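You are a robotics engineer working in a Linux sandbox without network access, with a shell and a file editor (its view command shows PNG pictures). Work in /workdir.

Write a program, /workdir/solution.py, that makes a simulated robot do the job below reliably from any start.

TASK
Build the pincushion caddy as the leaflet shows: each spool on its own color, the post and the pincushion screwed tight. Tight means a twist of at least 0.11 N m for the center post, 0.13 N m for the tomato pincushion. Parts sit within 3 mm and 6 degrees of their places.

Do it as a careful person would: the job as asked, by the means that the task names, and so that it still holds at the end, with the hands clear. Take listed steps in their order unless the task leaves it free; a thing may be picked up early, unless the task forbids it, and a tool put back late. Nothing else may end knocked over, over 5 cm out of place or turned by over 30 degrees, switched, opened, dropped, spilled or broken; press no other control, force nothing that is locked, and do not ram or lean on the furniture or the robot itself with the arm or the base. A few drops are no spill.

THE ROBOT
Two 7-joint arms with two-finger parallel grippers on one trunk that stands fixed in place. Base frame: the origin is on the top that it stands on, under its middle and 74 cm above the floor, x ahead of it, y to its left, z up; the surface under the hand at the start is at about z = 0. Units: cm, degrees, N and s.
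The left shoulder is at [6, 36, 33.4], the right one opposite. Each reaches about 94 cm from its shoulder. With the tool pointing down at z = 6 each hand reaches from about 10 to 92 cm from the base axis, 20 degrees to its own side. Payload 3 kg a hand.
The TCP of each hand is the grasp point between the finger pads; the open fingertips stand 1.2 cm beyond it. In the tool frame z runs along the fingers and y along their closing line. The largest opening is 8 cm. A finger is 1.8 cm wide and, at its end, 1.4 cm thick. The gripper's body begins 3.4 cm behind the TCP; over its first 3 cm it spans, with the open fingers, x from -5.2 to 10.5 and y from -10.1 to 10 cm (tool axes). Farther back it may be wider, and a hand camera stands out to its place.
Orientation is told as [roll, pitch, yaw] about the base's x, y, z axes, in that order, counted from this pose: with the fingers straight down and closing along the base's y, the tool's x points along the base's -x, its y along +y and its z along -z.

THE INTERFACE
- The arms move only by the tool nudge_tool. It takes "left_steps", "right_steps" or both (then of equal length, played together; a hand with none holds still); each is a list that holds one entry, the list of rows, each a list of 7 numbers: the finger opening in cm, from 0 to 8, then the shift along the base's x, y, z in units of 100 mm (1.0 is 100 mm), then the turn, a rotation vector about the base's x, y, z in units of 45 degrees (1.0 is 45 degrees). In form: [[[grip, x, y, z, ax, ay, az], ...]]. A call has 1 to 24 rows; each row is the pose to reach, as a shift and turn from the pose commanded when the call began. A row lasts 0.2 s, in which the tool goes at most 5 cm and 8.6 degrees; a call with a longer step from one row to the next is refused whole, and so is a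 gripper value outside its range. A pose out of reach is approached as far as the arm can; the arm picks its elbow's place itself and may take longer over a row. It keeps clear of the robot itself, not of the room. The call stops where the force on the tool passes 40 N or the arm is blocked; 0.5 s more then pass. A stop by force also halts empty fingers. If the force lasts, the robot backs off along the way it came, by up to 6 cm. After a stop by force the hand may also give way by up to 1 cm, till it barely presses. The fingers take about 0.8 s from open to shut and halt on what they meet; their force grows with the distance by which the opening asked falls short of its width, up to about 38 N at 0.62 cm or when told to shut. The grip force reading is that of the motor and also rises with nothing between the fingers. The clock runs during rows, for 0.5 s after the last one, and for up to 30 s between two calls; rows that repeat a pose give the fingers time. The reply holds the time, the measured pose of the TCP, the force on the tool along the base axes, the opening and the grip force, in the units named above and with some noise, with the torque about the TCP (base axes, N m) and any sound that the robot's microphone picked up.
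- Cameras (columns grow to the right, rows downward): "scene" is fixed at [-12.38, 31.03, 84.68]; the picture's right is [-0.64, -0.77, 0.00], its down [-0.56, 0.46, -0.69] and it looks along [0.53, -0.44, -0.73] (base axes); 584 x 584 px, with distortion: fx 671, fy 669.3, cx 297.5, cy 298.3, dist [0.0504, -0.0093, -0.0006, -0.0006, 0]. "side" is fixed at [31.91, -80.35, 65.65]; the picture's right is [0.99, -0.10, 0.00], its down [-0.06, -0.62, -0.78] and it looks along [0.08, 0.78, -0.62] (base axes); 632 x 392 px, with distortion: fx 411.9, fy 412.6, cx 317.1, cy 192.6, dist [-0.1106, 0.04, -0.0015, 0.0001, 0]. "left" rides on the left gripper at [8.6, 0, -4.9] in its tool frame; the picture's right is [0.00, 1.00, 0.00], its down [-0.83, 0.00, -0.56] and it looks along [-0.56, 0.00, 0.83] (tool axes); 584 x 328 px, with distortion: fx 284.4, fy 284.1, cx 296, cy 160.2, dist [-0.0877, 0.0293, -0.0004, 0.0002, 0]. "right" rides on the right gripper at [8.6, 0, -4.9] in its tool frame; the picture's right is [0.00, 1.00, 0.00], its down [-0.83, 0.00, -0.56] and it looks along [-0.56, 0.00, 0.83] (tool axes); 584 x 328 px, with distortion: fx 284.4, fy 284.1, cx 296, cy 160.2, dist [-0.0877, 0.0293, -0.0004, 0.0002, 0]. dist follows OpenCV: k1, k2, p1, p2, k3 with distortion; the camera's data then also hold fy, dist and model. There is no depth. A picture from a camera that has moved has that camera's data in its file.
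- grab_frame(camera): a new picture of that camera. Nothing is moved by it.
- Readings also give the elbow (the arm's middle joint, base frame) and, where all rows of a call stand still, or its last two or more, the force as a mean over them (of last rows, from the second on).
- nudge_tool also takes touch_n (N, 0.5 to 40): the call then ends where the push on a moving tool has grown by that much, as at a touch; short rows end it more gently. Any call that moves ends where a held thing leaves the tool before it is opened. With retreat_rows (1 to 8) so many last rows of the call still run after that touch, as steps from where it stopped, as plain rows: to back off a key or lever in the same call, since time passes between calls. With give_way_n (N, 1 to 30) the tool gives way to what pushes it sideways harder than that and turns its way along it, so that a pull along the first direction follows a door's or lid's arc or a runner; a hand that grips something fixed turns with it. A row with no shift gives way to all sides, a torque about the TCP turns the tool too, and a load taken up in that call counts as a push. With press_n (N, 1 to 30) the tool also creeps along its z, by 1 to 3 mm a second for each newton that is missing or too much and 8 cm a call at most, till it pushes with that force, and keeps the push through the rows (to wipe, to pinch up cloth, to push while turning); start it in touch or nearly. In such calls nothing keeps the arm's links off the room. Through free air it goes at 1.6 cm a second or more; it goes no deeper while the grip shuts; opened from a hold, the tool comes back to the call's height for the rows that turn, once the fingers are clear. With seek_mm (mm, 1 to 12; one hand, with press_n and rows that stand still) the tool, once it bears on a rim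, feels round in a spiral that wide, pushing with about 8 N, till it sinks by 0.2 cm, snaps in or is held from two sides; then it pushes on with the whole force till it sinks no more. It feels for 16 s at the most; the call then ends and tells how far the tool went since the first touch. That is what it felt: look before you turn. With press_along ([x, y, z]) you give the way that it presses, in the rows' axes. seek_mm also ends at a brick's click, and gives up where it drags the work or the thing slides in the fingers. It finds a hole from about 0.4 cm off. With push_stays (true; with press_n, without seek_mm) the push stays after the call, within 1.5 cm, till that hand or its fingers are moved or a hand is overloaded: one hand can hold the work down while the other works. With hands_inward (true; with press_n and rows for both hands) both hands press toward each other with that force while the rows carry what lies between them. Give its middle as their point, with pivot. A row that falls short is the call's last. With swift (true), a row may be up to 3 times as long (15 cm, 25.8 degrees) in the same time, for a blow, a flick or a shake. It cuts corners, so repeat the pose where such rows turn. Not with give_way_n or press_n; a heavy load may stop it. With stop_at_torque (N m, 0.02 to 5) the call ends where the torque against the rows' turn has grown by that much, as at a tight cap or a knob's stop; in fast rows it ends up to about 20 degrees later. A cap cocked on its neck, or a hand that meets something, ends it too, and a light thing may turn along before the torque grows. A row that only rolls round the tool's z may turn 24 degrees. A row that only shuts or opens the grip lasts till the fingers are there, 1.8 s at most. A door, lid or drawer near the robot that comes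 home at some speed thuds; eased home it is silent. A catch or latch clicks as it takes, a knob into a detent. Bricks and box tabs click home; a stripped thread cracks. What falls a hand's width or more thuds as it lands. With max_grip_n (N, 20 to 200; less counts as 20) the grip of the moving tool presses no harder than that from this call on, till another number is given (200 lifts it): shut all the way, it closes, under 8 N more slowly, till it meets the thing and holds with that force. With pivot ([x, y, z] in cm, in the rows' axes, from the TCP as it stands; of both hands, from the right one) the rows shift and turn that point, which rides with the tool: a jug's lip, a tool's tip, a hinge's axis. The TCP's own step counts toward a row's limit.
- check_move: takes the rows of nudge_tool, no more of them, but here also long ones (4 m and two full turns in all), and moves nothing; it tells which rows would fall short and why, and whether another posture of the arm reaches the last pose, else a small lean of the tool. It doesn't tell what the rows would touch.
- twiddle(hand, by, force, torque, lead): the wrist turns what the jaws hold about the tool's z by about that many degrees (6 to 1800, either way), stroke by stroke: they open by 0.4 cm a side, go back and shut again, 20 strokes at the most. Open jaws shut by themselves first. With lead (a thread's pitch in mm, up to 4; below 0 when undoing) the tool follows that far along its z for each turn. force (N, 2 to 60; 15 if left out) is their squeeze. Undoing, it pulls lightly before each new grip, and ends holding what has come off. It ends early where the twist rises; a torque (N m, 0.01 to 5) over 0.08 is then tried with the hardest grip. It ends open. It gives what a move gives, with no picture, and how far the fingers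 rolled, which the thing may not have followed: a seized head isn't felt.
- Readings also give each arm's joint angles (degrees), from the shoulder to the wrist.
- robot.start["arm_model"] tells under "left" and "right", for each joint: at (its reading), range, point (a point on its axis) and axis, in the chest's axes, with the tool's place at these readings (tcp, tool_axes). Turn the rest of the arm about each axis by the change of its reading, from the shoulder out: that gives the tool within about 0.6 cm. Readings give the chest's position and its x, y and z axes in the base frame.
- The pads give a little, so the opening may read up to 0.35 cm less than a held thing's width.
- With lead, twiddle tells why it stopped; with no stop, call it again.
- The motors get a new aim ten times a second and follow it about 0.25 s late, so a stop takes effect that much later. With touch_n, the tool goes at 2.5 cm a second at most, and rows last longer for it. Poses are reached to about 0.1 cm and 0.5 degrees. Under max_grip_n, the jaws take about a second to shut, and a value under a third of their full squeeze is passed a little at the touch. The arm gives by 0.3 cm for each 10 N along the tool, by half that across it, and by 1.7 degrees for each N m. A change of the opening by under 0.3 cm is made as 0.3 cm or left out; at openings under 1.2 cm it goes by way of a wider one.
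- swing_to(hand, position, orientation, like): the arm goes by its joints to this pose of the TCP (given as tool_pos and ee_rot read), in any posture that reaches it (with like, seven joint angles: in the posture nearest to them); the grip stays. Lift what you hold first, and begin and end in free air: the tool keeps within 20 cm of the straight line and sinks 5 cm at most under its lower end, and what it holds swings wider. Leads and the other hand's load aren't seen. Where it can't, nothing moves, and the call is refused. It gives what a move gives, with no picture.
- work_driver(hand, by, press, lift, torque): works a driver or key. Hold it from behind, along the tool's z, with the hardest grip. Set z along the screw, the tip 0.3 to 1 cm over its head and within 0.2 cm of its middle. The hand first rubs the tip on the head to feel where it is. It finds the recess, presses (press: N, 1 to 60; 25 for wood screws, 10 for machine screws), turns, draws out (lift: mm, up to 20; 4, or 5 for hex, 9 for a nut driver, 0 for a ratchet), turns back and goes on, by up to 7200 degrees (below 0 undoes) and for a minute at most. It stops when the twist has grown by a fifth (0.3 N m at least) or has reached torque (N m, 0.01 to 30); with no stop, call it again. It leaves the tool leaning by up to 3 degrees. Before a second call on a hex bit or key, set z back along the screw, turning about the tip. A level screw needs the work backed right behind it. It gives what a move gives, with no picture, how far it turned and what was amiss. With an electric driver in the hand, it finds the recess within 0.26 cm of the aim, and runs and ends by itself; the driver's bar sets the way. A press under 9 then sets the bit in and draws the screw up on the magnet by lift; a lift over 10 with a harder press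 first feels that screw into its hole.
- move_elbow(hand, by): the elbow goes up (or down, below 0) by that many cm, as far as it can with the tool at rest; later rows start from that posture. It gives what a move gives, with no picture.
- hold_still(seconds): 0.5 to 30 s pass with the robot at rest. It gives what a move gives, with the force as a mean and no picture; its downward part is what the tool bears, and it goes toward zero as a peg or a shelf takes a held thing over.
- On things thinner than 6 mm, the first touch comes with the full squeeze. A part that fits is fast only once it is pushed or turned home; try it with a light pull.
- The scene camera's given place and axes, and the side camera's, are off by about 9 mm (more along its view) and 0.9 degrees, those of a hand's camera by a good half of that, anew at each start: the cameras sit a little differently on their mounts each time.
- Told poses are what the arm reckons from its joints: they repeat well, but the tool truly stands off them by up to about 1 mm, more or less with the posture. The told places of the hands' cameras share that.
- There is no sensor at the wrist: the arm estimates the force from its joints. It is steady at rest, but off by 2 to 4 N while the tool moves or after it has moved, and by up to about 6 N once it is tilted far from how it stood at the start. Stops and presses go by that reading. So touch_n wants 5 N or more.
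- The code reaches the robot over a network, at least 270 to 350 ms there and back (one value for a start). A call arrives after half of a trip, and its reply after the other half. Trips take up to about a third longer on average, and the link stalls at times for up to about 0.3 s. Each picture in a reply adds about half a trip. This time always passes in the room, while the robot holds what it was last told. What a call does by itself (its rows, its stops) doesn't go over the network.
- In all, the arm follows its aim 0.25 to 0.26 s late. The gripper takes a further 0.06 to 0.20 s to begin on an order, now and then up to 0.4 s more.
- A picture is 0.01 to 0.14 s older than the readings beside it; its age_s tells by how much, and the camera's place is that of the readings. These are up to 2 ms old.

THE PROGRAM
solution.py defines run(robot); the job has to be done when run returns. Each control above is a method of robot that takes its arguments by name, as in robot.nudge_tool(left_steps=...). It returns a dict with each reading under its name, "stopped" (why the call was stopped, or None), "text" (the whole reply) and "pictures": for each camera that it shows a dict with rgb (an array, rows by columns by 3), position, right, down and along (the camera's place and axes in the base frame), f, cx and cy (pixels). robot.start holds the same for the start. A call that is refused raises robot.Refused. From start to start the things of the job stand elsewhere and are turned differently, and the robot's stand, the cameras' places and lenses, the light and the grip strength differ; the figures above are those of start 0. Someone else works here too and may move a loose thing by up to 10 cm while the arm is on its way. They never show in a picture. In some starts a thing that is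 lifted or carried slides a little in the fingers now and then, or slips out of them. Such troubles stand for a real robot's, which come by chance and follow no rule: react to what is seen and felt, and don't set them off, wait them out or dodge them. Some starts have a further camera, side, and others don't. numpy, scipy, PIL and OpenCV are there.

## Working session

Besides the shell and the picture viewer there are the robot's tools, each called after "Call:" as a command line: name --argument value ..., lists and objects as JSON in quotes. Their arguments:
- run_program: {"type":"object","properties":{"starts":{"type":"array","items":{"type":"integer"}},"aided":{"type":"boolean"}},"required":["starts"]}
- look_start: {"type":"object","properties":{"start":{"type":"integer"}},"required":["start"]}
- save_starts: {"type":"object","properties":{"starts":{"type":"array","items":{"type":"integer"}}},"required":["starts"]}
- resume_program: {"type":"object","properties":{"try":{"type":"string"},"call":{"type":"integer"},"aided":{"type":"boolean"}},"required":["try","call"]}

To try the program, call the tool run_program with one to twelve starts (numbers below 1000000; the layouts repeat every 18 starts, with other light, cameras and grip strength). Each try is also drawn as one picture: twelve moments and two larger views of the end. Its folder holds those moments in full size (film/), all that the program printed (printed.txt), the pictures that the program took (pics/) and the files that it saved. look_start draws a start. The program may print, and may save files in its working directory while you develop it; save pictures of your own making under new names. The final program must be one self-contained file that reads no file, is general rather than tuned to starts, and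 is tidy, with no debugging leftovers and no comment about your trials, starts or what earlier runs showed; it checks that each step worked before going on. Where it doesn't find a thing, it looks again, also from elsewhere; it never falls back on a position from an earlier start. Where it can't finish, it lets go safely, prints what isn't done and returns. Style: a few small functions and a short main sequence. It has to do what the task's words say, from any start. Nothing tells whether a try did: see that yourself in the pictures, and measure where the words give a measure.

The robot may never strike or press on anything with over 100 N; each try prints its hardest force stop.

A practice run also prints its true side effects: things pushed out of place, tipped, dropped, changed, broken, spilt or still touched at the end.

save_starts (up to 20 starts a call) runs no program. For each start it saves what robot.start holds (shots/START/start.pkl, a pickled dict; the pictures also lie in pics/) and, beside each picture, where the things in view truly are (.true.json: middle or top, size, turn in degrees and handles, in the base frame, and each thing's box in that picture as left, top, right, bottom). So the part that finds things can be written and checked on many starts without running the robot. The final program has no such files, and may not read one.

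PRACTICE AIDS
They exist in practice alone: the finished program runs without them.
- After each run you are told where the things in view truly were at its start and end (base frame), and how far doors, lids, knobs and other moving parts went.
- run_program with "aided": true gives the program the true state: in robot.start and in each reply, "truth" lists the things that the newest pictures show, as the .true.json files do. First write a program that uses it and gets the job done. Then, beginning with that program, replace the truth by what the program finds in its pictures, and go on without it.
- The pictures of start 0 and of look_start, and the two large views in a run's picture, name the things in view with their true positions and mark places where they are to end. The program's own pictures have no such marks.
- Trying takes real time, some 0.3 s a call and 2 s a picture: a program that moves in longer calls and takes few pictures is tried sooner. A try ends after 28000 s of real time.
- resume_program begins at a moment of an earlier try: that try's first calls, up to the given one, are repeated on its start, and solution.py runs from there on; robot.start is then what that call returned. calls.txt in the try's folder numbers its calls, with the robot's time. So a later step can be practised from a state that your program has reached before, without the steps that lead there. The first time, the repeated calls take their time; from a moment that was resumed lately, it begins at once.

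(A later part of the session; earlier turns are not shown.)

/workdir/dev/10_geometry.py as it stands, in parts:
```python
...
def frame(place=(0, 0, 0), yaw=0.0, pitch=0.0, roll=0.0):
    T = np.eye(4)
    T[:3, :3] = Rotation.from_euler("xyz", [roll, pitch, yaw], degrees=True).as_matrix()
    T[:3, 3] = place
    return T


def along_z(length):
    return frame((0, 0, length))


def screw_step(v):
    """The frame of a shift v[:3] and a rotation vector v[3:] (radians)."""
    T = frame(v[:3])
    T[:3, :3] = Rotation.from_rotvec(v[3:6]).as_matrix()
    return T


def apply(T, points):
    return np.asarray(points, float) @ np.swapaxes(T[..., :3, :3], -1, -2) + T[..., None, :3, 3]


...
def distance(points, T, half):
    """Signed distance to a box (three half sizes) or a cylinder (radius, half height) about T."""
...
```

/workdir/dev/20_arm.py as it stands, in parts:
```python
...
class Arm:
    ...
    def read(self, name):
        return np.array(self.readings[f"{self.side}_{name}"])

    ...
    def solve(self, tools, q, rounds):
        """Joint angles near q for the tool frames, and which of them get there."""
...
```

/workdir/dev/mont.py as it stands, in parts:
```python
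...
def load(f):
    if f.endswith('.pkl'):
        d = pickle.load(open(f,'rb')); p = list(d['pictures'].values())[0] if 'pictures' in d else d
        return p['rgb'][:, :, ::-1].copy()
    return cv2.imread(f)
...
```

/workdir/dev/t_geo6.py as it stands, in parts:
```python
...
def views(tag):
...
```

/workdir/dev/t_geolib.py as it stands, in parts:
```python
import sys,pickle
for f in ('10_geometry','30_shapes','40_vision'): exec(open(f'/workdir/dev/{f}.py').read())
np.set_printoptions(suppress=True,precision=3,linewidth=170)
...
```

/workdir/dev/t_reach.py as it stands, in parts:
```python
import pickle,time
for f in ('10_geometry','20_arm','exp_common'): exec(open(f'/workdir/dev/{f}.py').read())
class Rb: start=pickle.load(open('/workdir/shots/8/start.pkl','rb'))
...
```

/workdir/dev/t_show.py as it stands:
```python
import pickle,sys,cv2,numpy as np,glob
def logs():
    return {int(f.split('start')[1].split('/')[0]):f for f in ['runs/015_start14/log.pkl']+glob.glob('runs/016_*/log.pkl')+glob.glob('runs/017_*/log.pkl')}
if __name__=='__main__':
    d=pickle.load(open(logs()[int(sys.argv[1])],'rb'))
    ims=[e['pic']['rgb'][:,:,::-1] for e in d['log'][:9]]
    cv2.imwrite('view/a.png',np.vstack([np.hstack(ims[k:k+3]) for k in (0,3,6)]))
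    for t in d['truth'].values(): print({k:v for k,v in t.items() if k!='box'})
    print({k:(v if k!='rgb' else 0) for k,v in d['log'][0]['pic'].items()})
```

View /workdir/view/a.png

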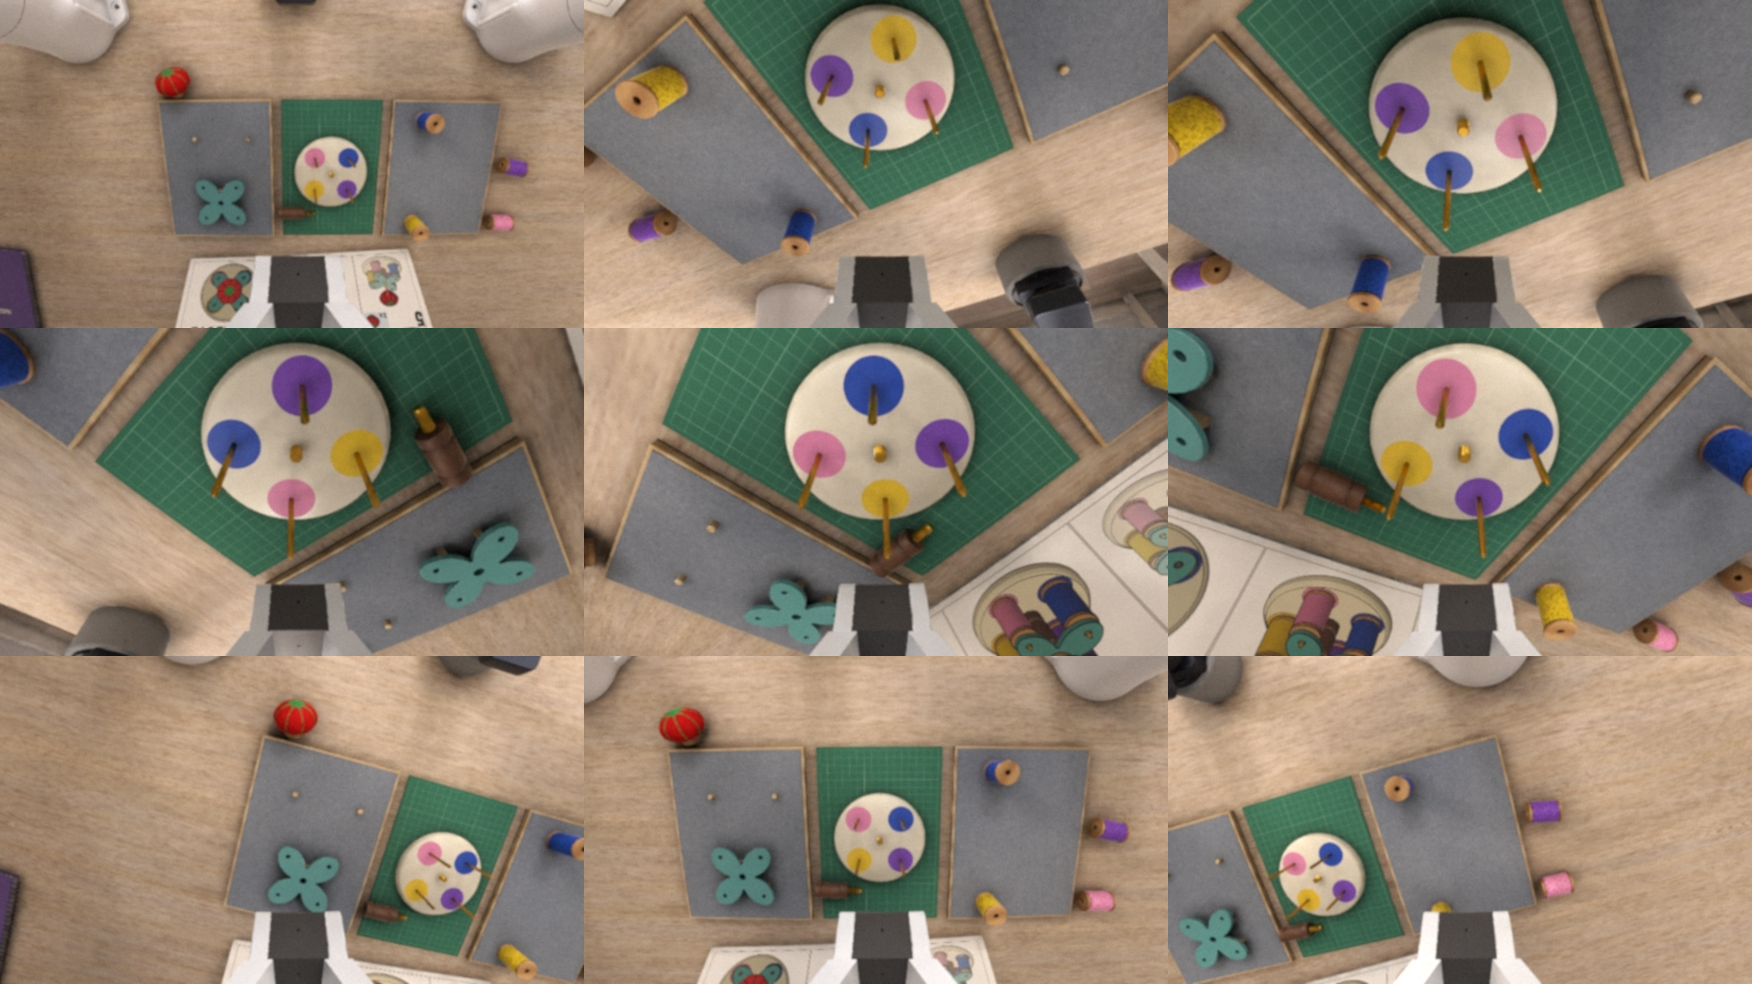

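```bash
cd /workdir; cat > dev/t_truth.py <<'E'
import pickle,numpy as np,sys
sys.path.insert(0,'dev')
from t_show import logs
import json,glob
for s,f in sorted(logs().items()):
    d=pickle.load(open(f,'rb'))
    seen={}
    for e in d['log']:
        for t in e['truth']:
            seen[(t['name'],tuple(t['centre']))]=t
    b=np.array(d['truth']['caddy base']['centre'])*(1,1,0)
    print(s,s%18,b[:2],' | '.join(f"{n.split()[-1][:4]} {np.round(np.array(c)-b,1).tolist()} {t['yaw']:.0f}/{t['tilt']}" for (n,c),t in sorted(seen.items()) if n.split()[-1] in('spool','post','pincushion','plate')).replace(', ',' '))
E
python3 dev/t_truth.py
```

```text
0 0 [32. -4.] post [-2.5 -33.6 1.1] 179/91 | plat [5.0 -19.0 2.5] -90/0 | spoo [-8.8 17.3 3.2] -153/0 | spoo [-1.1 12.6 3.2] -116/0 | spoo [7.8 20.8 3.2] 178/0 | spoo [9.7 28.4 3.2] -99/0 | pinc [-11.8 -11.0 3.1] -123/0
1 1 [27. -4.] post [-8.8 -22.8 2.1] -53/91 | plat [5.0 -19.0 2.5] -90/0 | spoo [-9.2 14.2 3.2] 8/0 | spoo [-8.0 20.9 3.2] 30/0 | spoo [-0.2 20.3 3.2] 94/0 | spoo [11.1 32.0 1.4] 172/90 | pinc [-10.3 -19.6 3.1] 99/0
2 2 [27.  6.] post [7.8 -26.1 4.2] -28/0 | plat [5.0 -19.0 2.5] -90/0 | spoo [-16.1 14.0 1.4] 82/90 | spoo [-7.3 15.4 3.2] 56/0 | spoo [6.4 18.2 3.2] -21/0 | spoo [9.5 25.1 3.2] 47/0 | pinc [-10.9 -20.3 3.1] 95/0
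3 3 [22.  1.] post [-4.3 -17.3 4.2] -132/0 | plat [5.0 -19.0 2.5] -90/0 | spoo [-5.7 28.5 3.2] -117/0 | spoo [-0.2 19.3 3.2] 121/0 | spoo [11.4 11.0 3.2] 162/0 | spoo [12.2 16.9 3.2] 76/0 | pinc [-11.1 -23.5 3.1] -71/0
5 5 [27. 11.] post [0.6 -28.3 4.2] 53/0 | plat [4.9 -19.5 2.5] -91/0 | spoo [-11.8 13.7 3.2] 172/0 | spoo [-9.5 7.3 1.7] 169/90 | spoo [6.9 11.2 3.2] -130/0 | spoo [9.5 27.1 3.2] 87/0 | pinc [-6.3 -27.6 3.1] -118/0
6 6 [27.  6.] post [8.2 -10.4 4.2] 104/0 | plat [5.0 -19.0 2.5] -90/0 | spoo [-9.7 18.0 3.2] -144/0 | spoo [-6.8 32.4 1.4] 4/90 | spoo [9.6 7.1 1.7] 178/90 | spoo [11.1 25.9 3.2] -136/0 | pinc [-14.2 -11.7 2.3] -101/52
14 14 [32.  6.] post [7.4 -5.9 1.4] -1/90 | plat [5.0 -19.0 2.5] -90/0 | spoo [-9.1 15.4 3.2] 14/0 | spoo [-1.0 32.6 1.4] -11/90 | spoo [9.6 15.3 3.2] -45/0 | spoo [9.8 32.2 1.4] 178/90 | pinc [-15.3 -25.4 2.3] 84/50
22 4 [32. -4.] post [6.7 -29.4 4.2] -53/0 | plat [5.2 -20.3 2.5] -89/0 | spoo [-16.0 31.3 1.4] -97/90 | spoo [-10.1 12.9 3.2] -172/0 | spoo [-6.8 21.9 3.2] -125/0 | spoo [11.8 25.9 3.2] -12/0 | pinc [-9.9 -23.7 3.1] -32/0
25 7 [32.  1.] post [11.7 -7.8 1.4] 0/90 | plat [5.0 -21.0 2.5] -89/0 | spoo [-10.9 25.1 3.2] -34/0 | spoo [-8.0 11.8 3.2] -86/0 | spoo [5.3 19.7 3.2] 100/0 | spoo [11.3 26.3 3.2] -97/0 | pinc [-6.4 -28.4 3.1] 15/0
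26 8 [32.  6.] post [-1.9 -29.5 4.2] -46/0 | plat [5.0 -21.7 2.5] -94/0 | spoo [-8.2 14.6 3.2] -64/0 | spoo [3.6 32.0 1.4] -173/90 | spoo [8.5 16.5 3.2] -77/0 | spoo [11.9 6.9 1.7] -179/90 | pinc [-10.4 -26.2 3.1] 95/0
27 9 [32. -4.] post [-10.3 -11.4 4.2] -101/0 | plat [5.4 -19.1 2.5] -90/0 | spoo [-7.9 26.3 3.2] -119/0 | spoo [-6.1 11.1 3.2] -161/0 | spoo [0.5 24.2 3.2] 16/0 | spoo [7.3 22.8 3.2] 44/0 | pinc [-10.3 -19.6 3.1] 145/0
28 10 [32. -4.] post [-17.0 -20.3 1.1] -92/90 | plat [5.0 -19.0 2.5] -90/0 | spoo [-16.3 8.9 1.4] 112/90 | spoo [-15.4 28.3 1.4] -89/90 | spoo [-1.4 27.2 3.2] -9/0 | spoo [11.1 26.6 3.2] -137/0 | pinc [-11.2 -8.4 2.4] -113/43
29 11 [22.  1.] post [16.4 -25.4 1.1] 89/90 | plat [5.0 -19.0 2.5] -90/0 | spoo [-3.3 32.8 1.4] -10/90 | spoo [3.1 27.0 3.2] 165/0 | spoo [10.6 18.3 3.2] 52/0 | spoo [11.5 28.3 3.2] -155/0 | pinc [-10.0 -19.1 3.1] -131/0
30 12 [32. -4.] post [-11.6 -12.5 4.2] 60/0 | plat [5.2 -19.2 2.5] -90/0 | spoo [-11.4 24.3 3.2] 62/0 | spoo [-10.2 33.1 1.4] 5/90 | spoo [-0.2 24.4 3.2] -179/0 | spoo [11.6 15.9 3.2] 130/0 | pinc [-8.3 -18.8 3.1] 150/0
31 13 [32.  1.] post [2.3 -13.6 4.2] -179/0 | plat [4.8 -21.0 2.5] -91/0 | spoo [-5.2 7.0 1.7] -180/90 | spoo [-3.6 27.7 3.2] 44/0 | spoo [9.3 23.1 3.2] -111/0 | spoo [10.5 15.7 3.2] -50/0 | pinc [-11.0 -23.6 3.1] -102/0
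33 15 [32. -4.] post [-18.0 -15.8 1.1] -94/90 | plat [5.0 -19.0 2.5] -90/0 | spoo [-11.2 8.7 1.7] 154/82 | spoo [-10.4 24.3 3.2] 154/0 | spoo [-3.0 13.4 3.2] 20/0 | spoo [8.8 16.7 3.2] 159/0 | pinc [2.8 -28.7 3.1] -169/0
34 16 [27.  1.] post [-9.6 -16.7 4.2] 21/0 | plat [5.0 -19.0 2.5] -90/0 | spoo [-5.5 6.8 1.7] 176/90 | spoo [-5.3 26.6 3.2] -116/0 | spoo [10.1 19.3 3.2] -14/0 | spoo [15.2 24.8 1.4] 94/90 | pinc [-0.2 -27.6 3.1] 172/0
35 17 [32.  6.] post [8.2 -12.5 4.2] -92/0 | plat [5.0 -19.0 2.5] -90/0 | spoo [-15.8 22.4 1.4] 97/90 | spoo [-7.2 11.3 3.2] -169/0 | spoo [-1.0 21.5 3.2] -16/0 | spoo [10.8 28.3 3.2] -141/0 | pinc [-4.3 -28.5 3.1] 32/0
37 1 [27. -4.] post [-8.8 -22.8 2.1] -53/91 | plat [5.0 -19.0 2.5] -90/0 | spoo [-9.2 14.2 3.2] 8/0 | spoo [-8.0 20.9 3.2] 30/0 | spoo [-0.2 20.3 3.2] 94/0 | spoo [11.1 32.0 1.4] 172/90 | pinc [-10.3 -19.6 3.1] 100/0
```

```bash
cd /workdir; cat > dev/30_shapes.py <<'E'


# ---------------------------------------------------------------- the things

THREADS = ("purple", "yellow", "pink", "blue")
PAINTS = {k: (0, 0, 0) for k in "cream wood brown brass red leaf teal purple yellow pink blue dark felt paper mat rim disc".split()}
PAINT = {name: i for i, name in enumerate(PAINTS)}


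class Shape:
    """Skin rows hold a point, its normal, an area and a paint; crease rows a point, its tangent
    and the normals on either side; solids are what hides other things and what the hand avoids."""

    def __init__(self, skin=(), creases=(), solids=()):
        self.skin, self.creases = np.reshape(skin, (-1, 8)), np.reshape(creases, (-1, 12))
        self.solids = list(solids)

    def __add__(self, other):
        return Shape(np.vstack([self.skin, other.skin]), np.vstack([self.creases, other.creases]),
                     self.solids + other.solids)

    def moved(self, T):
        skin, creases = self.skin.copy(), self.creases.reshape(-1, 4, 3) @ T[:3, :3].T
        skin[:, :3], skin[:, 3:6] = apply(T, skin[:, :3]), skin[:, 3:6] @ T[:3, :3].T
        creases[:, 0] += T[:3, 3]
        return Shape(skin, creases, [(T @ at, half) for at, half in self.solids])


def cylinder(radius, bottom, top):
    return along_z((bottom + top) / 2), (radius, (top - bottom) / 2)


def lathe(profile, solids=()):
    """A turned shape; the profile (radius, z, paint up to the next point) runs up the outside."""
    def around(*vectors, count):
        turns = Rotation.from_euler("z", np.arange(count)[:, None] * 2 * np.pi / count)
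        return np.hstack([turns.apply(v) for v in vectors])

    corners = np.array([(r, 0, z) for r, z, _ in profile])
    sides = np.diff(corners, axis=0)
    normals = np.cross((0, 1, 0), sides) / norm(sides, axis=1, keepdims=True)
    skin, creases = [], []
    for k, (side, normal) in enumerate(zip(sides, normals)):
        rings = int(norm(side) / 0.3) + 1
        for point in corners[k] + np.outer(np.arange(rings) + 0.5, side) / rings:
            rest = (point[0] * norm(side) / rings * np.pi / 36, PAINT[profile[k][2]])
            skin.append(np.hstack([around(point, normal, count=72), np.tile(rest, (72, 1))]))
        if k:
            other = normals[k - 1] if profile[k][2] == profile[k - 1][2] else -normal
            creases.append(around(corners[k], (0, 1, 0), other, normal, count=int(18 + 20 * corners[k, 0])))
    return Shape(np.vstack(skin), np.vstack(creases) if creases else (), solids)


def slab(outline, thickness, paint, solids=()):
    """A flat thing with its top at z = 0; the outline runs counterclockwise."""
    points = np.column_stack([outline, np.zeros(len(outline))])
    along = np.roll(points, -1, 0) - np.roll(points, 1, 0)
    along /= norm(along, axis=1, keepdims=True)
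    up = np.tile((0, 0, 1.0), (len(points), 1))
    out = np.cross(along, up)
    creases = np.vstack([np.hstack([points, along, up, out]), np.hstack([points - thickness * up, along, -up, out])])
    step = np.ptp(outline, axis=0).max() / 40
    grid = itertools.product(*[np.arange(low + step / 2, high, step) for low, high in zip(outline.min(0), outline.max(0))])
    skin = [(x, y, 0, 0, 0, 1, step ** 2, PAINT[paint]) for x, y in grid
            if cv2.pointPolygonTest(np.float32(outline), (x, y), False) > 0]
    return Shape(skin, creases, solids)


def rectangle(x, y):
    corners = np.array([(x, y), (-x, y), (-x, -y), (x, -y), (x, y)])
    return np.vstack([np.linspace(a, b, 30, endpoint=False) for a, b in zip(corners, corners[1:])])


def hole(radius, paint):
    return lathe([(radius + 0.01, 0, paint), (radius, 0, paint), (radius, -0.1, None)])


PINS = [frame(yaw=yaw) @ frame((4, 0, 0)) for yaw in (45, 135, 225, 315)]


def base_shape():
    """Its frame lies in the middle of its top."""
    edge = [(5.65 + 0.55 * np.cos(a), 0.55 * (np.sin(a) - 1), "cream") for a in np.linspace(0, np.pi / 2, 4)]
    shape = lathe([(0, -1.4, "cream"), (6.2, -1.4, "cream"), *edge, (0.38, 0, "brass"), (0.38, 1, "brass"),
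                   (0.28, 1.1, "brass"), (0, 1.1, None)], [cylinder(6.1, -1.4, -0.05), cylinder(0.38, 0, 1.05)])
    disc = lathe([(1.74, 0, "cream"), (1.73, 0, "disc"), (0.19, 0, None)])
    pin = lathe([(0.19, 0.2, "brass"), (0.19, 5.3, None)], [cylinder(0.2, 0, 5.6)])
    for T in PINS:
        shape.skin = shape.skin[norm(shape.skin[:, :3] - T[:3, 3], axis=1) > 1.73]
        shape += (disc + pin).moved(T)
    return shape


def spool_shape(thread):
    end = [(0.25, 2.05), (1.42, 2.15), (1.49, 2.08), (1.49, 1.9)]
    return lathe([(0, -2.05, "dark"), *[(r, -z, "wood") for r, z in end], (1.46, -1.8, thread), (1.46, 1.8, "wood"),
                  *[(r, z, "wood") for r, z in end[:0:-1]], (0.25, 2.05, "dark"), (0, 2.05, None)],
                 [cylinder(1.45, -2.08, 2.08)])


def post_shape():
    return lathe([(0, -3.2, "dark"), (0.45, -3.2, "brown"), (1, -3.2, "brown"), (1.09, -3.11, "brown"),
                  (1.09, 1.36, "brown"), (1, 1.45, "brown"), (0.39, 1.45, "brass"), (0.39, 3.1, "brass"),
                  (0.29, 3.2, "brass"), (0, 3.2, None)], [cylinder(1.09, -3.2, 1.45), cylinder(0.39, 1.45, 3.2)])


def tomato_shape():
    profile = [(2.73 * np.cos(a), 2.1 * np.sin(a), "red" if a < 1.25 else "leaf")
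               for a in np.linspace(-np.pi / 2, np.pi / 2, 21)]
    return lathe(profile, [cylinder(2.6, -0.6, 0.6), cylinder(1.9, -1.45, 1.45), cylinder(0.8, -2, 2)])


def plate_shape():
    t = np.linspace(-2.1, 2.1, 40)
    petal = np.column_stack([2.817 + 2.558 * np.cos(t), 1.575 * np.sin(t) * (1 + 0.129 * np.cos(t) * (1 - np.cos(t))), 0 * t])
    outline = np.vstack([apply(T @ frame((-4, 0, 0)), petal) for T in PINS])[:, :2]
    shape = slab(outline, 0.5, "teal") + hole(0.48, "teal")
    for T in PINS:
        shape += (hole(0.3, "teal") + Shape(solids=[(frame((-1, 0, -0.25)), (2.3, 1.35, 0.25))])).moved(T)
    return shape.moved(along_z(0.25))


BASE = base_shape()
BOARD = slab(rectangle(12.5, 9.5), 1.0, "felt", [(along_z(-0.5), (12.5, 9.5, 0.5))])
LEAFLET = slab(rectangle(16.2, 21), 0.1, "paper")
E
cat > dev/40_vision.py <<'E'


# ---------------------------------------------------------------- pictures

# The outline of a finger as (x, y from its pad, z) in the tool frame.
FINGER_HULL = np.array([(x * side, y, z) for side in (-1, 1) for x, y, z in (
    (0.9, 0, 1.2), (0.9, 1.4, 1.2), (1.05, 0, -3.4), (1.05, 2.7, -3.4))])


class View:
    """A picture of a hand's camera, with the tool's frame and the camera's mount on it."""

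    def __init__(self, picture, tool, mount, opening):
        self.tool, self.mount, self.opening = tool, mount, opening
        self.focal = np.array([picture["f"], picture.get("fy", picture["f"])])
        self.middle = np.array([picture["cx"], picture["cy"]])
        self.dist = np.array(picture.get("dist", np.zeros(5)), float)
        self.rgb = picture["rgb"]
        self.tones = cv2.cvtColor(self.rgb.astype(np.float32) / 255, cv2.COLOR_RGB2Lab) * np.float32([0.7, 1, 1])
        self.usable = np.zeros(self.rgb.shape[:2], np.float32)
        self.usable[2:-2, 2:-2] = 1
        for side in (-1, 1):
            self.cover(self.usable, apply(tool, (FINGER_HULL + (0, opening / 2, 0)) * (1, side, 1)), 4)

    @property
    def camera(self):
        return self.tool @ self.mount

    def project(self, points, shift=np.eye(4)):
        camera = self.camera @ shift
        local = (points - camera[:3, 3]) @ camera[:3, :3]
        xy = np.clip(local[..., :2] / np.maximum(local[..., 2:], 1e-3), -2, 2)
        k1, k2, p1, p2, k3 = self.dist
        r2 = (xy ** 2).sum(-1, keepdims=True)
        xy = xy * (1 + r2 * (k1 + r2 * (k2 + r2 * k3)) + 2 * xy @ [[p2], [p1]]) + r2 * (p2, p1)
        return xy * self.focal + self.middle

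    def cover(self, mask, points, margin):
        """Clears the mask over the hull of the points."""
        hull = cv2.convexHull(np.int32(self.project(points).round()))
        cv2.fillConvexPoly(mask, hull, 0)
        cv2.polylines(mask, [hull], True, 0, 2 * margin)

    def sample(self, image, pixels):
        grid = np.float32(pixels).reshape(len(pixels), -1, 2)
        return cv2.remap(image, grid, None, cv2.INTER_LINEAR).reshape(pixels.shape[:-1] + image.shape[2:])

    def hidden(self, points, solids):
        """Which points lie behind a solid."""
        ray = self.camera[:3, 3] - points
        steps = np.geomspace(0.3, 10, 24)[:, None, None] * ray / norm(ray, axis=1, keepdims=True)
        hidden = np.zeros(len(points), bool)
        for T, half in solids:
            hidden |= distance(points + steps, T, half).min(0) < -0.04
        return hidden

    def outline(self, shape, T, others=()):
        """The points of the shape that show as edges, where they show, and the edges' normals."""
        eye = (inv(T) @ self.camera)[:3, 3]
        skin, creases = shape.skin, shape.creases
        sight = (eye - skin[:, :3]) / norm(eye - skin[:, :3], axis=1, keepdims=True)
        limb = (np.abs((sight * skin[:, 3:6]).sum(1)) < 0.044 * norm(sight[:, :2], axis=1)) & (np.abs(skin[:, 5]) < 0.99)
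        facing = (creases[:, 6:].reshape(-1, 2, 3) * (eye - creases[:, None, :3])).sum(2).prod(1) < 0
        points = np.vstack([skin[limb, :3], creases[facing, :3]])
        tangents = np.vstack([np.cross(sight[limb], skin[limb, 3:6]), creases[facing, 3:6]])
        pixels = self.project(apply(T, points))
        normals = (self.project(apply(T, points + 0.01 * tangents)) - pixels) @ [[0, 1], [-1, 0]]
        solids = [(T @ at, half) for at, half in shape.solids] + list(others)
        keep = (self.sample(self.usable, pixels) > 0.99) & ~self.hidden(apply(T, points), solids)
        return points[keep], pixels[keep], normals[keep] / (norm(normals[keep], axis=1, keepdims=True) + 1e-9)

    def edges(self, shape, T, reach, others=()):
        """Edge points of the shape, the pixels of the nearby edges, their normals and weights."""
        points, pixels, normals = self.outline(shape, T, others)
        if not len(points):
            return points, pixels, normals, np.zeros(0)
        steps = np.arange(-reach - 1, reach + 1.1, 0.5)
        lines = pixels[:, None] + steps[:, None] * normals[:, None]
        beside = normals[:, None] @ [[0, 1], [-1, 0]]
        tones = sum(self.sample(self.tones, lines + k * beside) for k in (-1, 0, 1)) / 3
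        slope = norm(tones[:, 2:] - tones[:, :-2], axis=2)
        before, at, after = slope[:, :-2], slope[:, 1:-1], slope[:, 2:]
        peaks = at * (at >= before) * (at > after) * np.exp(-0.7 * (steps[2:-2] / reach) ** 2)
        best = np.arange(len(points)), peaks.argmax(1)
        offset = steps[2:-2][best[1]] + 0.25 * (after - before)[best] / ((2 * at - before - after)[best] + 1e-6)
        weights = np.clip(peaks[best] / 5 - 0.2, 0, 1)
        return points, pixels + np.where(weights > 0, offset, 0)[:, None] * normals, normals, weights


def adjust(misses, weights, v, looseness, scale):
    """Robust Gauss-Newton steps on misses(v); each v is also held to zero within its looseness."""
    for _ in range(4):
        miss = misses(v)
        J = np.transpose([(misses(v + step) - miss) / 1e-4 for step in 1e-4 * np.eye(len(v))])
        trust = weights / (1 + (miss / scale) ** 2) ** 2
        prior = 1 / np.square(looseness)
        v = v - np.linalg.solve((J.T * trust) @ J + np.diag(prior), (J.T * trust) @ miss + prior * v)
    return v


def refine(shape, T, views, looseness, others=(), mount_looseness=(), reaches=(4, 3, 2, 1.5)):
    """Lays the shape's edges on those of the pictures; with mount_looseness the camera's mount is
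    fitted too. Gives the frame and the share of the edges that were met."""
    looseness, mount = np.r_[looseness, mount_looseness], views[0].mount
    v = np.zeros(len(looseness))
    for reach in reaches:
        found = [view.edges(shape, T @ screw_step(v), reach, others) for view in views]
        weights = np.concatenate([f[3] for f in found])

        def misses(v):
            shift = inv(views[0].mount) @ mount @ screw_step(v[6:]) if len(v) > 6 else np.eye(4)
            return np.concatenate([((view.project(apply(T @ screw_step(v), points), shift) - pixels) * normals).sum(1)
                                   for view, (points, pixels, normals, _) in zip(views, found)])

        v = adjust(misses, weights, v, looseness, reach / 2)
        for view in views if len(v) > 6 else ():
            view.mount = mount @ screw_step(v[6:])
    return T @ screw_step(v), (weights * (np.abs(misses(v)) < 0.8)).sum() / max(len(weights), 30)
E
cat > dev/t_lib.py <<'E'
import sys,pickle,time,glob
sys.path.insert(0,'/workdir/dev')
from t_show import logs
for f in ('10_geometry','30_shapes','40_vision'): exec(open(f'/workdir/dev/{f}.py').read())
np.set_printoptions(suppress=True,precision=2,linewidth=190)
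def load(s): return pickle.load(open('/workdir/'+logs()[s],'rb'))
def mk(d,side,tags,mount=None):
    return [View(e['pic'],e['tool'],d['cam'][side] if mount is None else mount,e['width']) for e in d['log'] if e['side']==side and e['tag'] in tags]
def overlay(v,items,sc=1):
    im=v.rgb[:,:,::-1].copy(); im[v.usable<0.5]//=2
    im=cv2.resize(im,None,fx=sc,fy=sc,interpolation=cv2.INTER_CUBIC)
    for shape,T in items:
        pts,px,n,w=v.edges(shape,T,2); 
        if not len(pts): continue
        p0=v.project(apply(T,pts))
        for a,b,ww in zip(p0,px,w):
            cv2.circle(im,tuple(np.round(((a+0.5)*sc-0.5)*16).astype(int).tolist()),8,(0,255,0) if norm(a-b)<0.8 and ww>0.2 else (0,0,255),-1,cv2.LINE_AA,4)
    return im
def grid(ims,cols,name='a'):
    H=max(i.shape[0] for i in ims); W=max(i.shape[1] for i in ims)
    ims=[cv2.copyMakeBorder(i,0,H-i.shape[0],0,W-i.shape[1],0) for i in ims]
    while len(ims)%cols: ims.append(0*ims[0])
    cv2.imwrite(f'/workdir/view/{name}.png',np.vstack([np.hstack(ims[k:k+cols]) for k in range(0,len(ims),cols)]))
def pose6(T): return np.r_[T[:3,3],Rotation.from_matrix(T[:3,:3]).as_rotvec(degrees=True)]
E
cat > dev/t_cal1.py <<'E'
exec(open('/workdir/dev/t_lib.py').read())
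res={}
for s in sorted(logs()):
    d=load(s); b=d['truth']['caddy base']['centre'][:2]+[1.7]
    for side in ('left','right'):
        t0=time.time(); vs=mk(d,side,['cal'])
        T,fit=refine(BASE,frame(b),vs,(1,1,1e-4,1e-4,1e-4,0.2),(),(1,1,1,0.05,0.05,0.05),(16,12,8,5,3,2,1.5))
        print(s,side,pose6(inv(frame(b))@T),'mount',pose6(inv(d['cam'][side])@vs[0].mount),round(fit,2),round(time.time()-t0,1))
        res[s,side]=T,vs[0].mount
pickle.dump(res,open('/workdir/dev/cal.pkl','wb'))
E
python3 dev/t_cal1.py
```

```text
0 left [ 0.07  0.01 -0.   -0.   -0.    0.14] mount [-0.34 -0.26 -0.07  0.   -0.1  -0.33] 0.98 1.1
0 right [-0.02  0.04 -0.    0.    0.    4.62] mount [-0.33  0.22  0.66 -0.21  2.69 -3.35] 0.99 0.9
1 left [ 0.   -0.01  0.   -0.   -0.    2.78] mount [-0.22 -0.1   0.4  -0.8   1.46 -1.8 ] 0.99 1.0
1 right [ 0.02  0.05 -0.    0.    0.    3.85] mount [-0.16  0.3  -0.04 -0.72  2.09 -3.12] 0.98 1.0
2 left [ 0.06 -0.06 -0.   -0.    0.    3.76] mount [-0.86 -0.   -1.02 -0.14  1.5  -3.27] 0.99 1.0
2 right [ 0.02  0.01  0.   -0.    0.   -1.59] mount [ 0.2   0.16 -0.11  0.17 -0.82  1.54] 0.99 1.0
3 left [-0.    0.01  0.   -0.    0.    2.15] mount [-0.68  0.05 -0.24 -0.55  1.01 -1.31] 0.99 1.0
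3 right [-0.01  0.    0.    0.    0.   -3.5 ] mount [ 0.38 -0.08  0.72 -0.16 -2.08  3.  ] 0.99 0.9
5 left [ 0.1   0.09  0.    0.    0.   -2.84] mount [ 0.31 -0.42  0.47 -0.16 -1.34  2.17] 0.98 0.9
5 right [ 0.01  0.01  0.   -0.   -0.   -6.14] mount [ 0.32 -0.2   0.44 -0.03 -2.75  5.08] 0.98 0.9
6 left [-0.01  0.01  0.    0.    0.   -2.14] mount [ 0.18 -0.41  0.24 -0.91 -0.75  1.93] 0.98 0.9
6 right [ 0.    0.05 -0.    0.   -0.    1.57] mount [-0.5  -0.17  0.09 -0.22  1.14 -1.22] 0.99 1.0
14 left [ 0.01  0.02  0.   -0.   -0.    0.14] mount [-0.19  0.02  0.39  0.12  0.25  0.21] 0.95 1.1
14 right [ 0.    0.    0.   -0.    0.    2.36] mount [-0.37 -0.13 -0.8  -0.18  1.15 -2.23] 0.97 1.1
22 left [ 0.    0.02  0.   -0.   -0.   -0.68] mount [-0.44 -0.11 -0.06 -0.9  -0.1   0.95] 0.98 1.0
22 right [ 0.03  0.    0.    0.   -0.   -0.76] mount [ 0.69 -0.28  0.92 -0.29 -0.77  0.54] 0.98 1.1
25 left [-0.01  0.03 -0.   -0.   -0.   -2.05] mount [-0.04  0.22 -0.62 -0.27 -1.11  2.56] 0.99 1.1
25 right [ 0.01 -0.02  0.   -0.   -0.    1.08] mount [ 0.66 -0.15 -0.1  -0.33  0.14 -0.86] 0.97 1.0
26 left [ 0.02  0.04  0.    0.   -0.    5.18] mount [-0.73  0.38  0.12  0.1   3.03 -3.97] 0.99 1.0
26 right [-0.02  0.01  0.   -0.   -0.   -1.29] mount [ 0.2  -0.13 -0.28  0.5  -0.63  1.14] 0.98 1.0
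27 left [-0.01  0.03  0.   -0.   -0.    5.62] mount [-1.13  0.46  0.28 -0.29  2.58 -3.76] 0.99 0.9
27 right [-0.04 -0.02  0.   -0.    0.   -0.22] mount [-0.15  0.6  -0.37 -0.49 -0.38  0.05] 0.99 0.9
28 left [ 0.03  0.    0.    0.   -0.   11.67] mount [-1.6   0.5   0.87 -0.38  6.44 -9.71] 0.99 0.9
28 right [ 0.03 -0.02  0.   -0.   -0.    2.41] mount [-0.48  0.32 -0.79  0.07  1.66 -2.59] 0.98 0.9
29 left [-0.05 -0.07  0.   -0.    0.   -7.35] mount [ 1.    0.06 -0.34 -0.56 -3.83  5.82] 0.98 0.9
29 right [-0.04 -0.01 -0.   -0.    0.   -1.15] mount [ 0.09 -0.37  0.68 -0.08 -0.25  0.52] 0.99 0.9
30 left [-0.03  0.02  0.    0.   -0.    0.01] mount [-0.03 -0.26  0.58  0.29  0.14  0.21] 0.99 0.9
30 right [ 0.05  0.02  0.    0.   -0.   -0.32] mount [-0.12  0.02  0.32  0.68  0.07  0.44] 0.99 0.9
31 left [ 0.05 -0.05  0.   -0.   -0.   -1.5 ] mount [ 0.3  -0.56  1.08 -0.43 -1.05  1.  ] 0.98 0.9
31 right [-0.05  0.02  0.    0.   -0.    4.33] mount [-0.28  0.34  1.17  0.09  2.36 -3.36] 0.98 0.9
33 left [ 0.06 -0.02  0.   -0.   -0.    0.12] mount [-0.1   0.02  0.98  0.27 -0.52 -0.37] 0.98 0.9
33 right [ 0.01  0.04 -0.    0.   -0.    4.38] mount [-0.72  0.45 -1.05 -0.65  2.36 -3.64] 0.98 1.0
34 left [ 0.03  0.02 -0.   -0.    0.    0.81] mount [ 0.15 -0.39 -0.18  0.31  0.81 -0.79] 0.95 0.9
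34 right [-0.02  0.01 -0.   -0.   -0.    0.02] mount [-0.08 -0.33 -0.75 -0.32 -0.07 -0.19] 0.98 1.0
35 left [ 0.01  0.03  0.    0.   -0.   -1.51] mount [ 0.06  0.02  0.81 -0.13 -0.83  1.09] 0.97 1.0
35 right [-0.02 -0.02  0.   -0.    0.   -0.25] mount [ 0.2  -0.47 -0.02 -0.26  0.14  0.75] 0.99 1.0
37 left [ 0.01  0.03  0.   -0.   -0.   -3.17] mount [ 0.64 -0.15  1.   -0.02 -1.34  2.69] 0.98 1.1
37 right [-0.02  0.01  0.   -0.    0.    2.76] mount [-0.24  0.04  0.33  0.02  1.79 -1.7 ] 0.97 1.0
```

```bash
cd /workdir; cat > dev/t_cal1.py <<'E'
exec(open('/workdir/dev/t_lib.py').read())
res={}
for s in sorted(logs()):
    d=load(s); b=d['truth']['caddy base']['centre'][:2]+[1.7]
    for side in ('left','right'):
        t0=time.time(); vs=mk(d,side,['cal','survey','first'])
        T,fit=refine(BASE,frame(b),vs,(1,1,1e-4,1e-4,1e-4,0.2),(),(1,1,1,0.05,0.05,0.05),(12,8,5,3,2,1.5))
        print(s,side,pose6(inv(frame(b))@T)[[0,1,5]],'mount',pose6(inv(d['cam'][side])@vs[0].mount),round(fit,2),round(time.time()-t0,1), end=' ')
        res[s,side]=T,vs[0].mount
        print(np.array([norm((inv(T)@refine(BASE,T,[v],(1,1,1e-4,1e-4,1e-4,0.2),reaches=(2,1.5))[0])[:3,3]) for v in vs]))
pickle.dump(res,open('/workdir/dev/cal.pkl','wb'))
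E
python3 dev/t_cal1.py
```

```text
0 left [0.07 0.01 0.02] mount [-0.31 -0.21 -0.08  0.14 -0.18 -0.23] 0.99 1.6 [0.04 0.01 0.   0.02 0.01 0.01 0.03 0.03 0.03]
0 right [-0.01  0.04  0.11] mount [ 0.3   0.22  0.65 -0.24  0.16  0.37] 0.99 1.5 [0.03 0.02 0.01 0.01 0.   0.   0.01 0.02 0.04]
1 left [ 0.01 -0.01 -0.04] mount [ 0.24 -0.08  0.41 -0.74 -0.26  0.47] 0.99 1.5 [0.01 0.01 0.   0.01 0.01 0.01 0.04 0.02 0.02]
1 right [0.03 0.04 0.08] mount [ 0.39  0.33 -0.03 -0.62 -0.06 -0.02] 0.97 1.6 [0.05 0.01 0.02 0.01 0.   0.01 0.05 0.04 0.01]
2 left [ 0.05 -0.07  0.03] mount [-0.28  0.01 -1.03 -0.04 -0.52 -0.16] 0.99 1.5 [0.01 0.01 0.02 0.01 0.   0.01 0.01 0.05 0.02]
2 right [ 0.02  0.01 -0.04] mount [-0.04  0.16 -0.1   0.17  0.07  0.26] 0.99 1.4 [0.   0.02 0.   0.01 0.01 0.01 0.03 0.02]
3 left [ 0.    0.01 -0.  ] mount [-0.39  0.08 -0.24 -0.43 -0.12  0.5 ] 0.98 1.5 [0.   0.02 0.02 0.   0.   0.01 0.01 0.02 0.07]
3 right [-0.01  0.    0.1 ] mount [-0.14 -0.06  0.72 -0.09 -0.07  0.03] 0.99 1.4 [0.01 0.01 0.01 0.01 0.02 0.02 0.01 0.01]
5 left [ 0.   -0.01 -0.04] mount [-0.1  -0.45  0.46 -0.22  0.18 -0.19] 0.98 1.8 [0.03 0.03 0.01 0.02 0.01 0.   0.02 0.03 0.02]
5 right [ 0.01  0.01 -0.04] mount [-0.55 -0.14  0.45  0.14  0.6   0.01] 0.98 1.9 [0.01 0.02 0.03 0.01 0.02 0.02 0.04 0.02]
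6 left [-0.01  0.01  0.  ] mount [-0.13 -0.35  0.26 -0.73  0.42  0.16] 0.97 1.6 [0.02 0.02 0.02 0.01 0.01 0.01 0.06 0.03 0.07]
6 right [0.   0.05 0.11] mount [-0.29 -0.18  0.09 -0.22  0.37 -0.  ] 0.99 1.6 [0.02 0.01 0.   0.02 0.02 0.01 0.02 0.01]
14 left [0.01 0.02 0.11] mount [-0.17  0.03  0.41  0.14  0.2   0.21] 0.95 1.9 [0.03 0.02 0.01 0.01 0.02 0.02 0.05 0.01 0.05]
14 right [ 0.   -0.   -0.06] mount [ 0.05 -0.09 -0.79 -0.04 -0.29 -0.26] 0.97 2.4 [0.02 0.01 0.01 0.01 0.01 0.01 0.06 0.01 0.03]
22 left [0.01 0.02 0.06] mount [-0.55 -0.06 -0.05 -0.79  0.3   0.33] 0.99 2.1 [0.01 0.01 0.01 0.02 0.01 0.01 0.02 0.   0.02]
22 right [ 0.03 -0.   -0.  ] mount [ 0.59 -0.28  0.92 -0.26 -0.38 -0.1 ] 0.98 2.2 [0.03 0.   0.   0.01 0.01 0.01 0.02 0.03 0.05]
25 left [-0.    0.02  0.04] mount [-0.39  0.25 -0.63 -0.16  0.15  0.86] 0.99 2.1 [0.04 0.01 0.01 0.01 0.01 0.01 0.01 0.01 0.03]
25 right [ 0.01 -0.02  0.04] mount [ 0.82 -0.12 -0.08 -0.25 -0.44  0.01] 0.97 2.4 [0.02 0.   0.01 0.02 0.01 0.01 0.02 0.02 0.07]
26 left [0.03 0.04 0.09] mount [-0.    0.32  0.1   0.01  0.23  0.26] 0.99 2.3 [0.   0.02 0.   0.01 0.02 0.03 0.02 0.04 0.  ]
26 right [-0.02  0.01  0.05] mount [ 0.   -0.13 -0.27  0.51  0.1   0.01] 0.98 1.9 [0.01 0.01 0.01 0.01 0.02 0.01 0.01 0.02 0.06]
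27 left [-0.    0.03  0.02] mount [-0.32  0.47  0.23 -0.12 -0.66  0.82] 0.99 1.7 [0.03 0.02 0.02 0.02 0.01 0.01 0.01 0.02 0.04]
27 right [-0.04 -0.02  0.04] mount [-0.16  0.61 -0.36 -0.46 -0.31 -0.19] 0.98 1.9 [0.03 0.02 0.   0.01 0.01 0.01 0.02 0.03 0.06]
28 left [ 0.03 -0.01  0.04] mount [-0.05  0.4   0.76 -0.18 -0.03 -0.08] 0.96 1.9 [0.04 0.01 0.01 0.04 0.03 0.02 0.04 0.03 0.02]
28 right [ 0.03 -0.02 -0.05] mount [-0.11  0.3  -0.79  0.03  0.3  -0.55] 0.98 2.1 [0.01 0.02 0.02 0.   0.02 0.03 0.03 0.03 0.04]
29 left [-0.03 -0.09 -0.15] mount [-0.17  0.17 -0.39 -0.16  0.45 -0.03] 0.97 2.0 [0.03 0.05 0.02 0.01 0.01 0.01 0.06 0.01 0.04]
29 right [-0.04 -0.02  0.06] mount [-0.05 -0.41  0.68 -0.17  0.3  -0.53] 0.98 2.1 [0.02 0.03 0.02 0.01 0.01 0.01 0.02 0.03 0.05]
30 left [-0.03  0.02 -0.  ] mount [-0.03 -0.28  0.58  0.25  0.14  0.22] 0.99 2.1 [0.01 0.01 0.01 0.01 0.01 0.   0.04 0.03 0.01]
30 right [0.05 0.02 0.08] mount [-0.15 -0.02  0.32  0.57  0.22  0.08] 0.99 2.3 [0.   0.03 0.   0.01 0.01 0.01 0.01 0.01 0.01]
31 left [ 0.06 -0.05  0.06] mount [ 0.09 -0.54  1.07 -0.38 -0.21 -0.33] 0.98 2.1 [0.03 0.02 0.02 0.01 0.   0.01 0.01 0.03 0.03]
31 right [-0.05  0.02  0.04] mount [0.26 0.34 1.17 0.06 0.05 0.24] 0.98 1.9 [0.02 0.02 0.03 0.   0.   0.   0.03 0.02 0.03]
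33 left [ 0.06 -0.03  0.07] mount [-0.13  0.06  0.98  0.39 -0.44 -0.28] 0.98 2.3 [0.02 0.02 0.01 0.   0.   0.   0.01 0.03 0.01]
33 right [0.02 0.04 0.05] mount [-0.06  0.46 -1.07 -0.56 -0.07 -0.07] 0.99 2.1 [0.03 0.01 0.01 0.01 0.02 0.01 0.01 0.01 0.01]
34 left [0.03 0.02 0.1 ] mount [ 0.25 -0.4  -0.17  0.27  0.44 -0.19] 0.95 2.2 [0.02 0.02 0.01 0.01 0.01 0.01 0.01 0.02 0.04]
34 right [-0.02  0.01  0.07] mount [-0.08 -0.31 -0.74 -0.23 -0.08 -0.23] 0.98 2.4 [0.04 0.   0.01 0.01 0.01 0.01 0.01 0.02 0.08]
35 left [0.01 0.02 0.03] mount [-0.21  0.02  0.81 -0.12  0.18 -0.1 ] 0.97 2.4 [0.04 0.03 0.01 0.03 0.01 0.01 0.03 0.01 0.05]
35 right [-0.03 -0.02  0.01] mount [ 0.19 -0.47 -0.   -0.23  0.18  0.5 ] 0.98 2.3 [0.03 0.01 0.01 0.   0.   0.   0.03 0.03 0.11]
37 left [0.01 0.03 0.11] mount [ 0.17 -0.19  0.99 -0.11  0.54 -0.01] 0.99 1.9 [0.02 0.02 0.01 0.01 0.   0.01 0.03 0.05 0.02]
37 right [-0.02  0.02  0.09] mount [0.13 0.12 0.34 0.25 0.35 0.55] 0.97 2.5 [0.03 0.03 0.01 0.02 0.   0.01 0.07 0.01 0.01]
```

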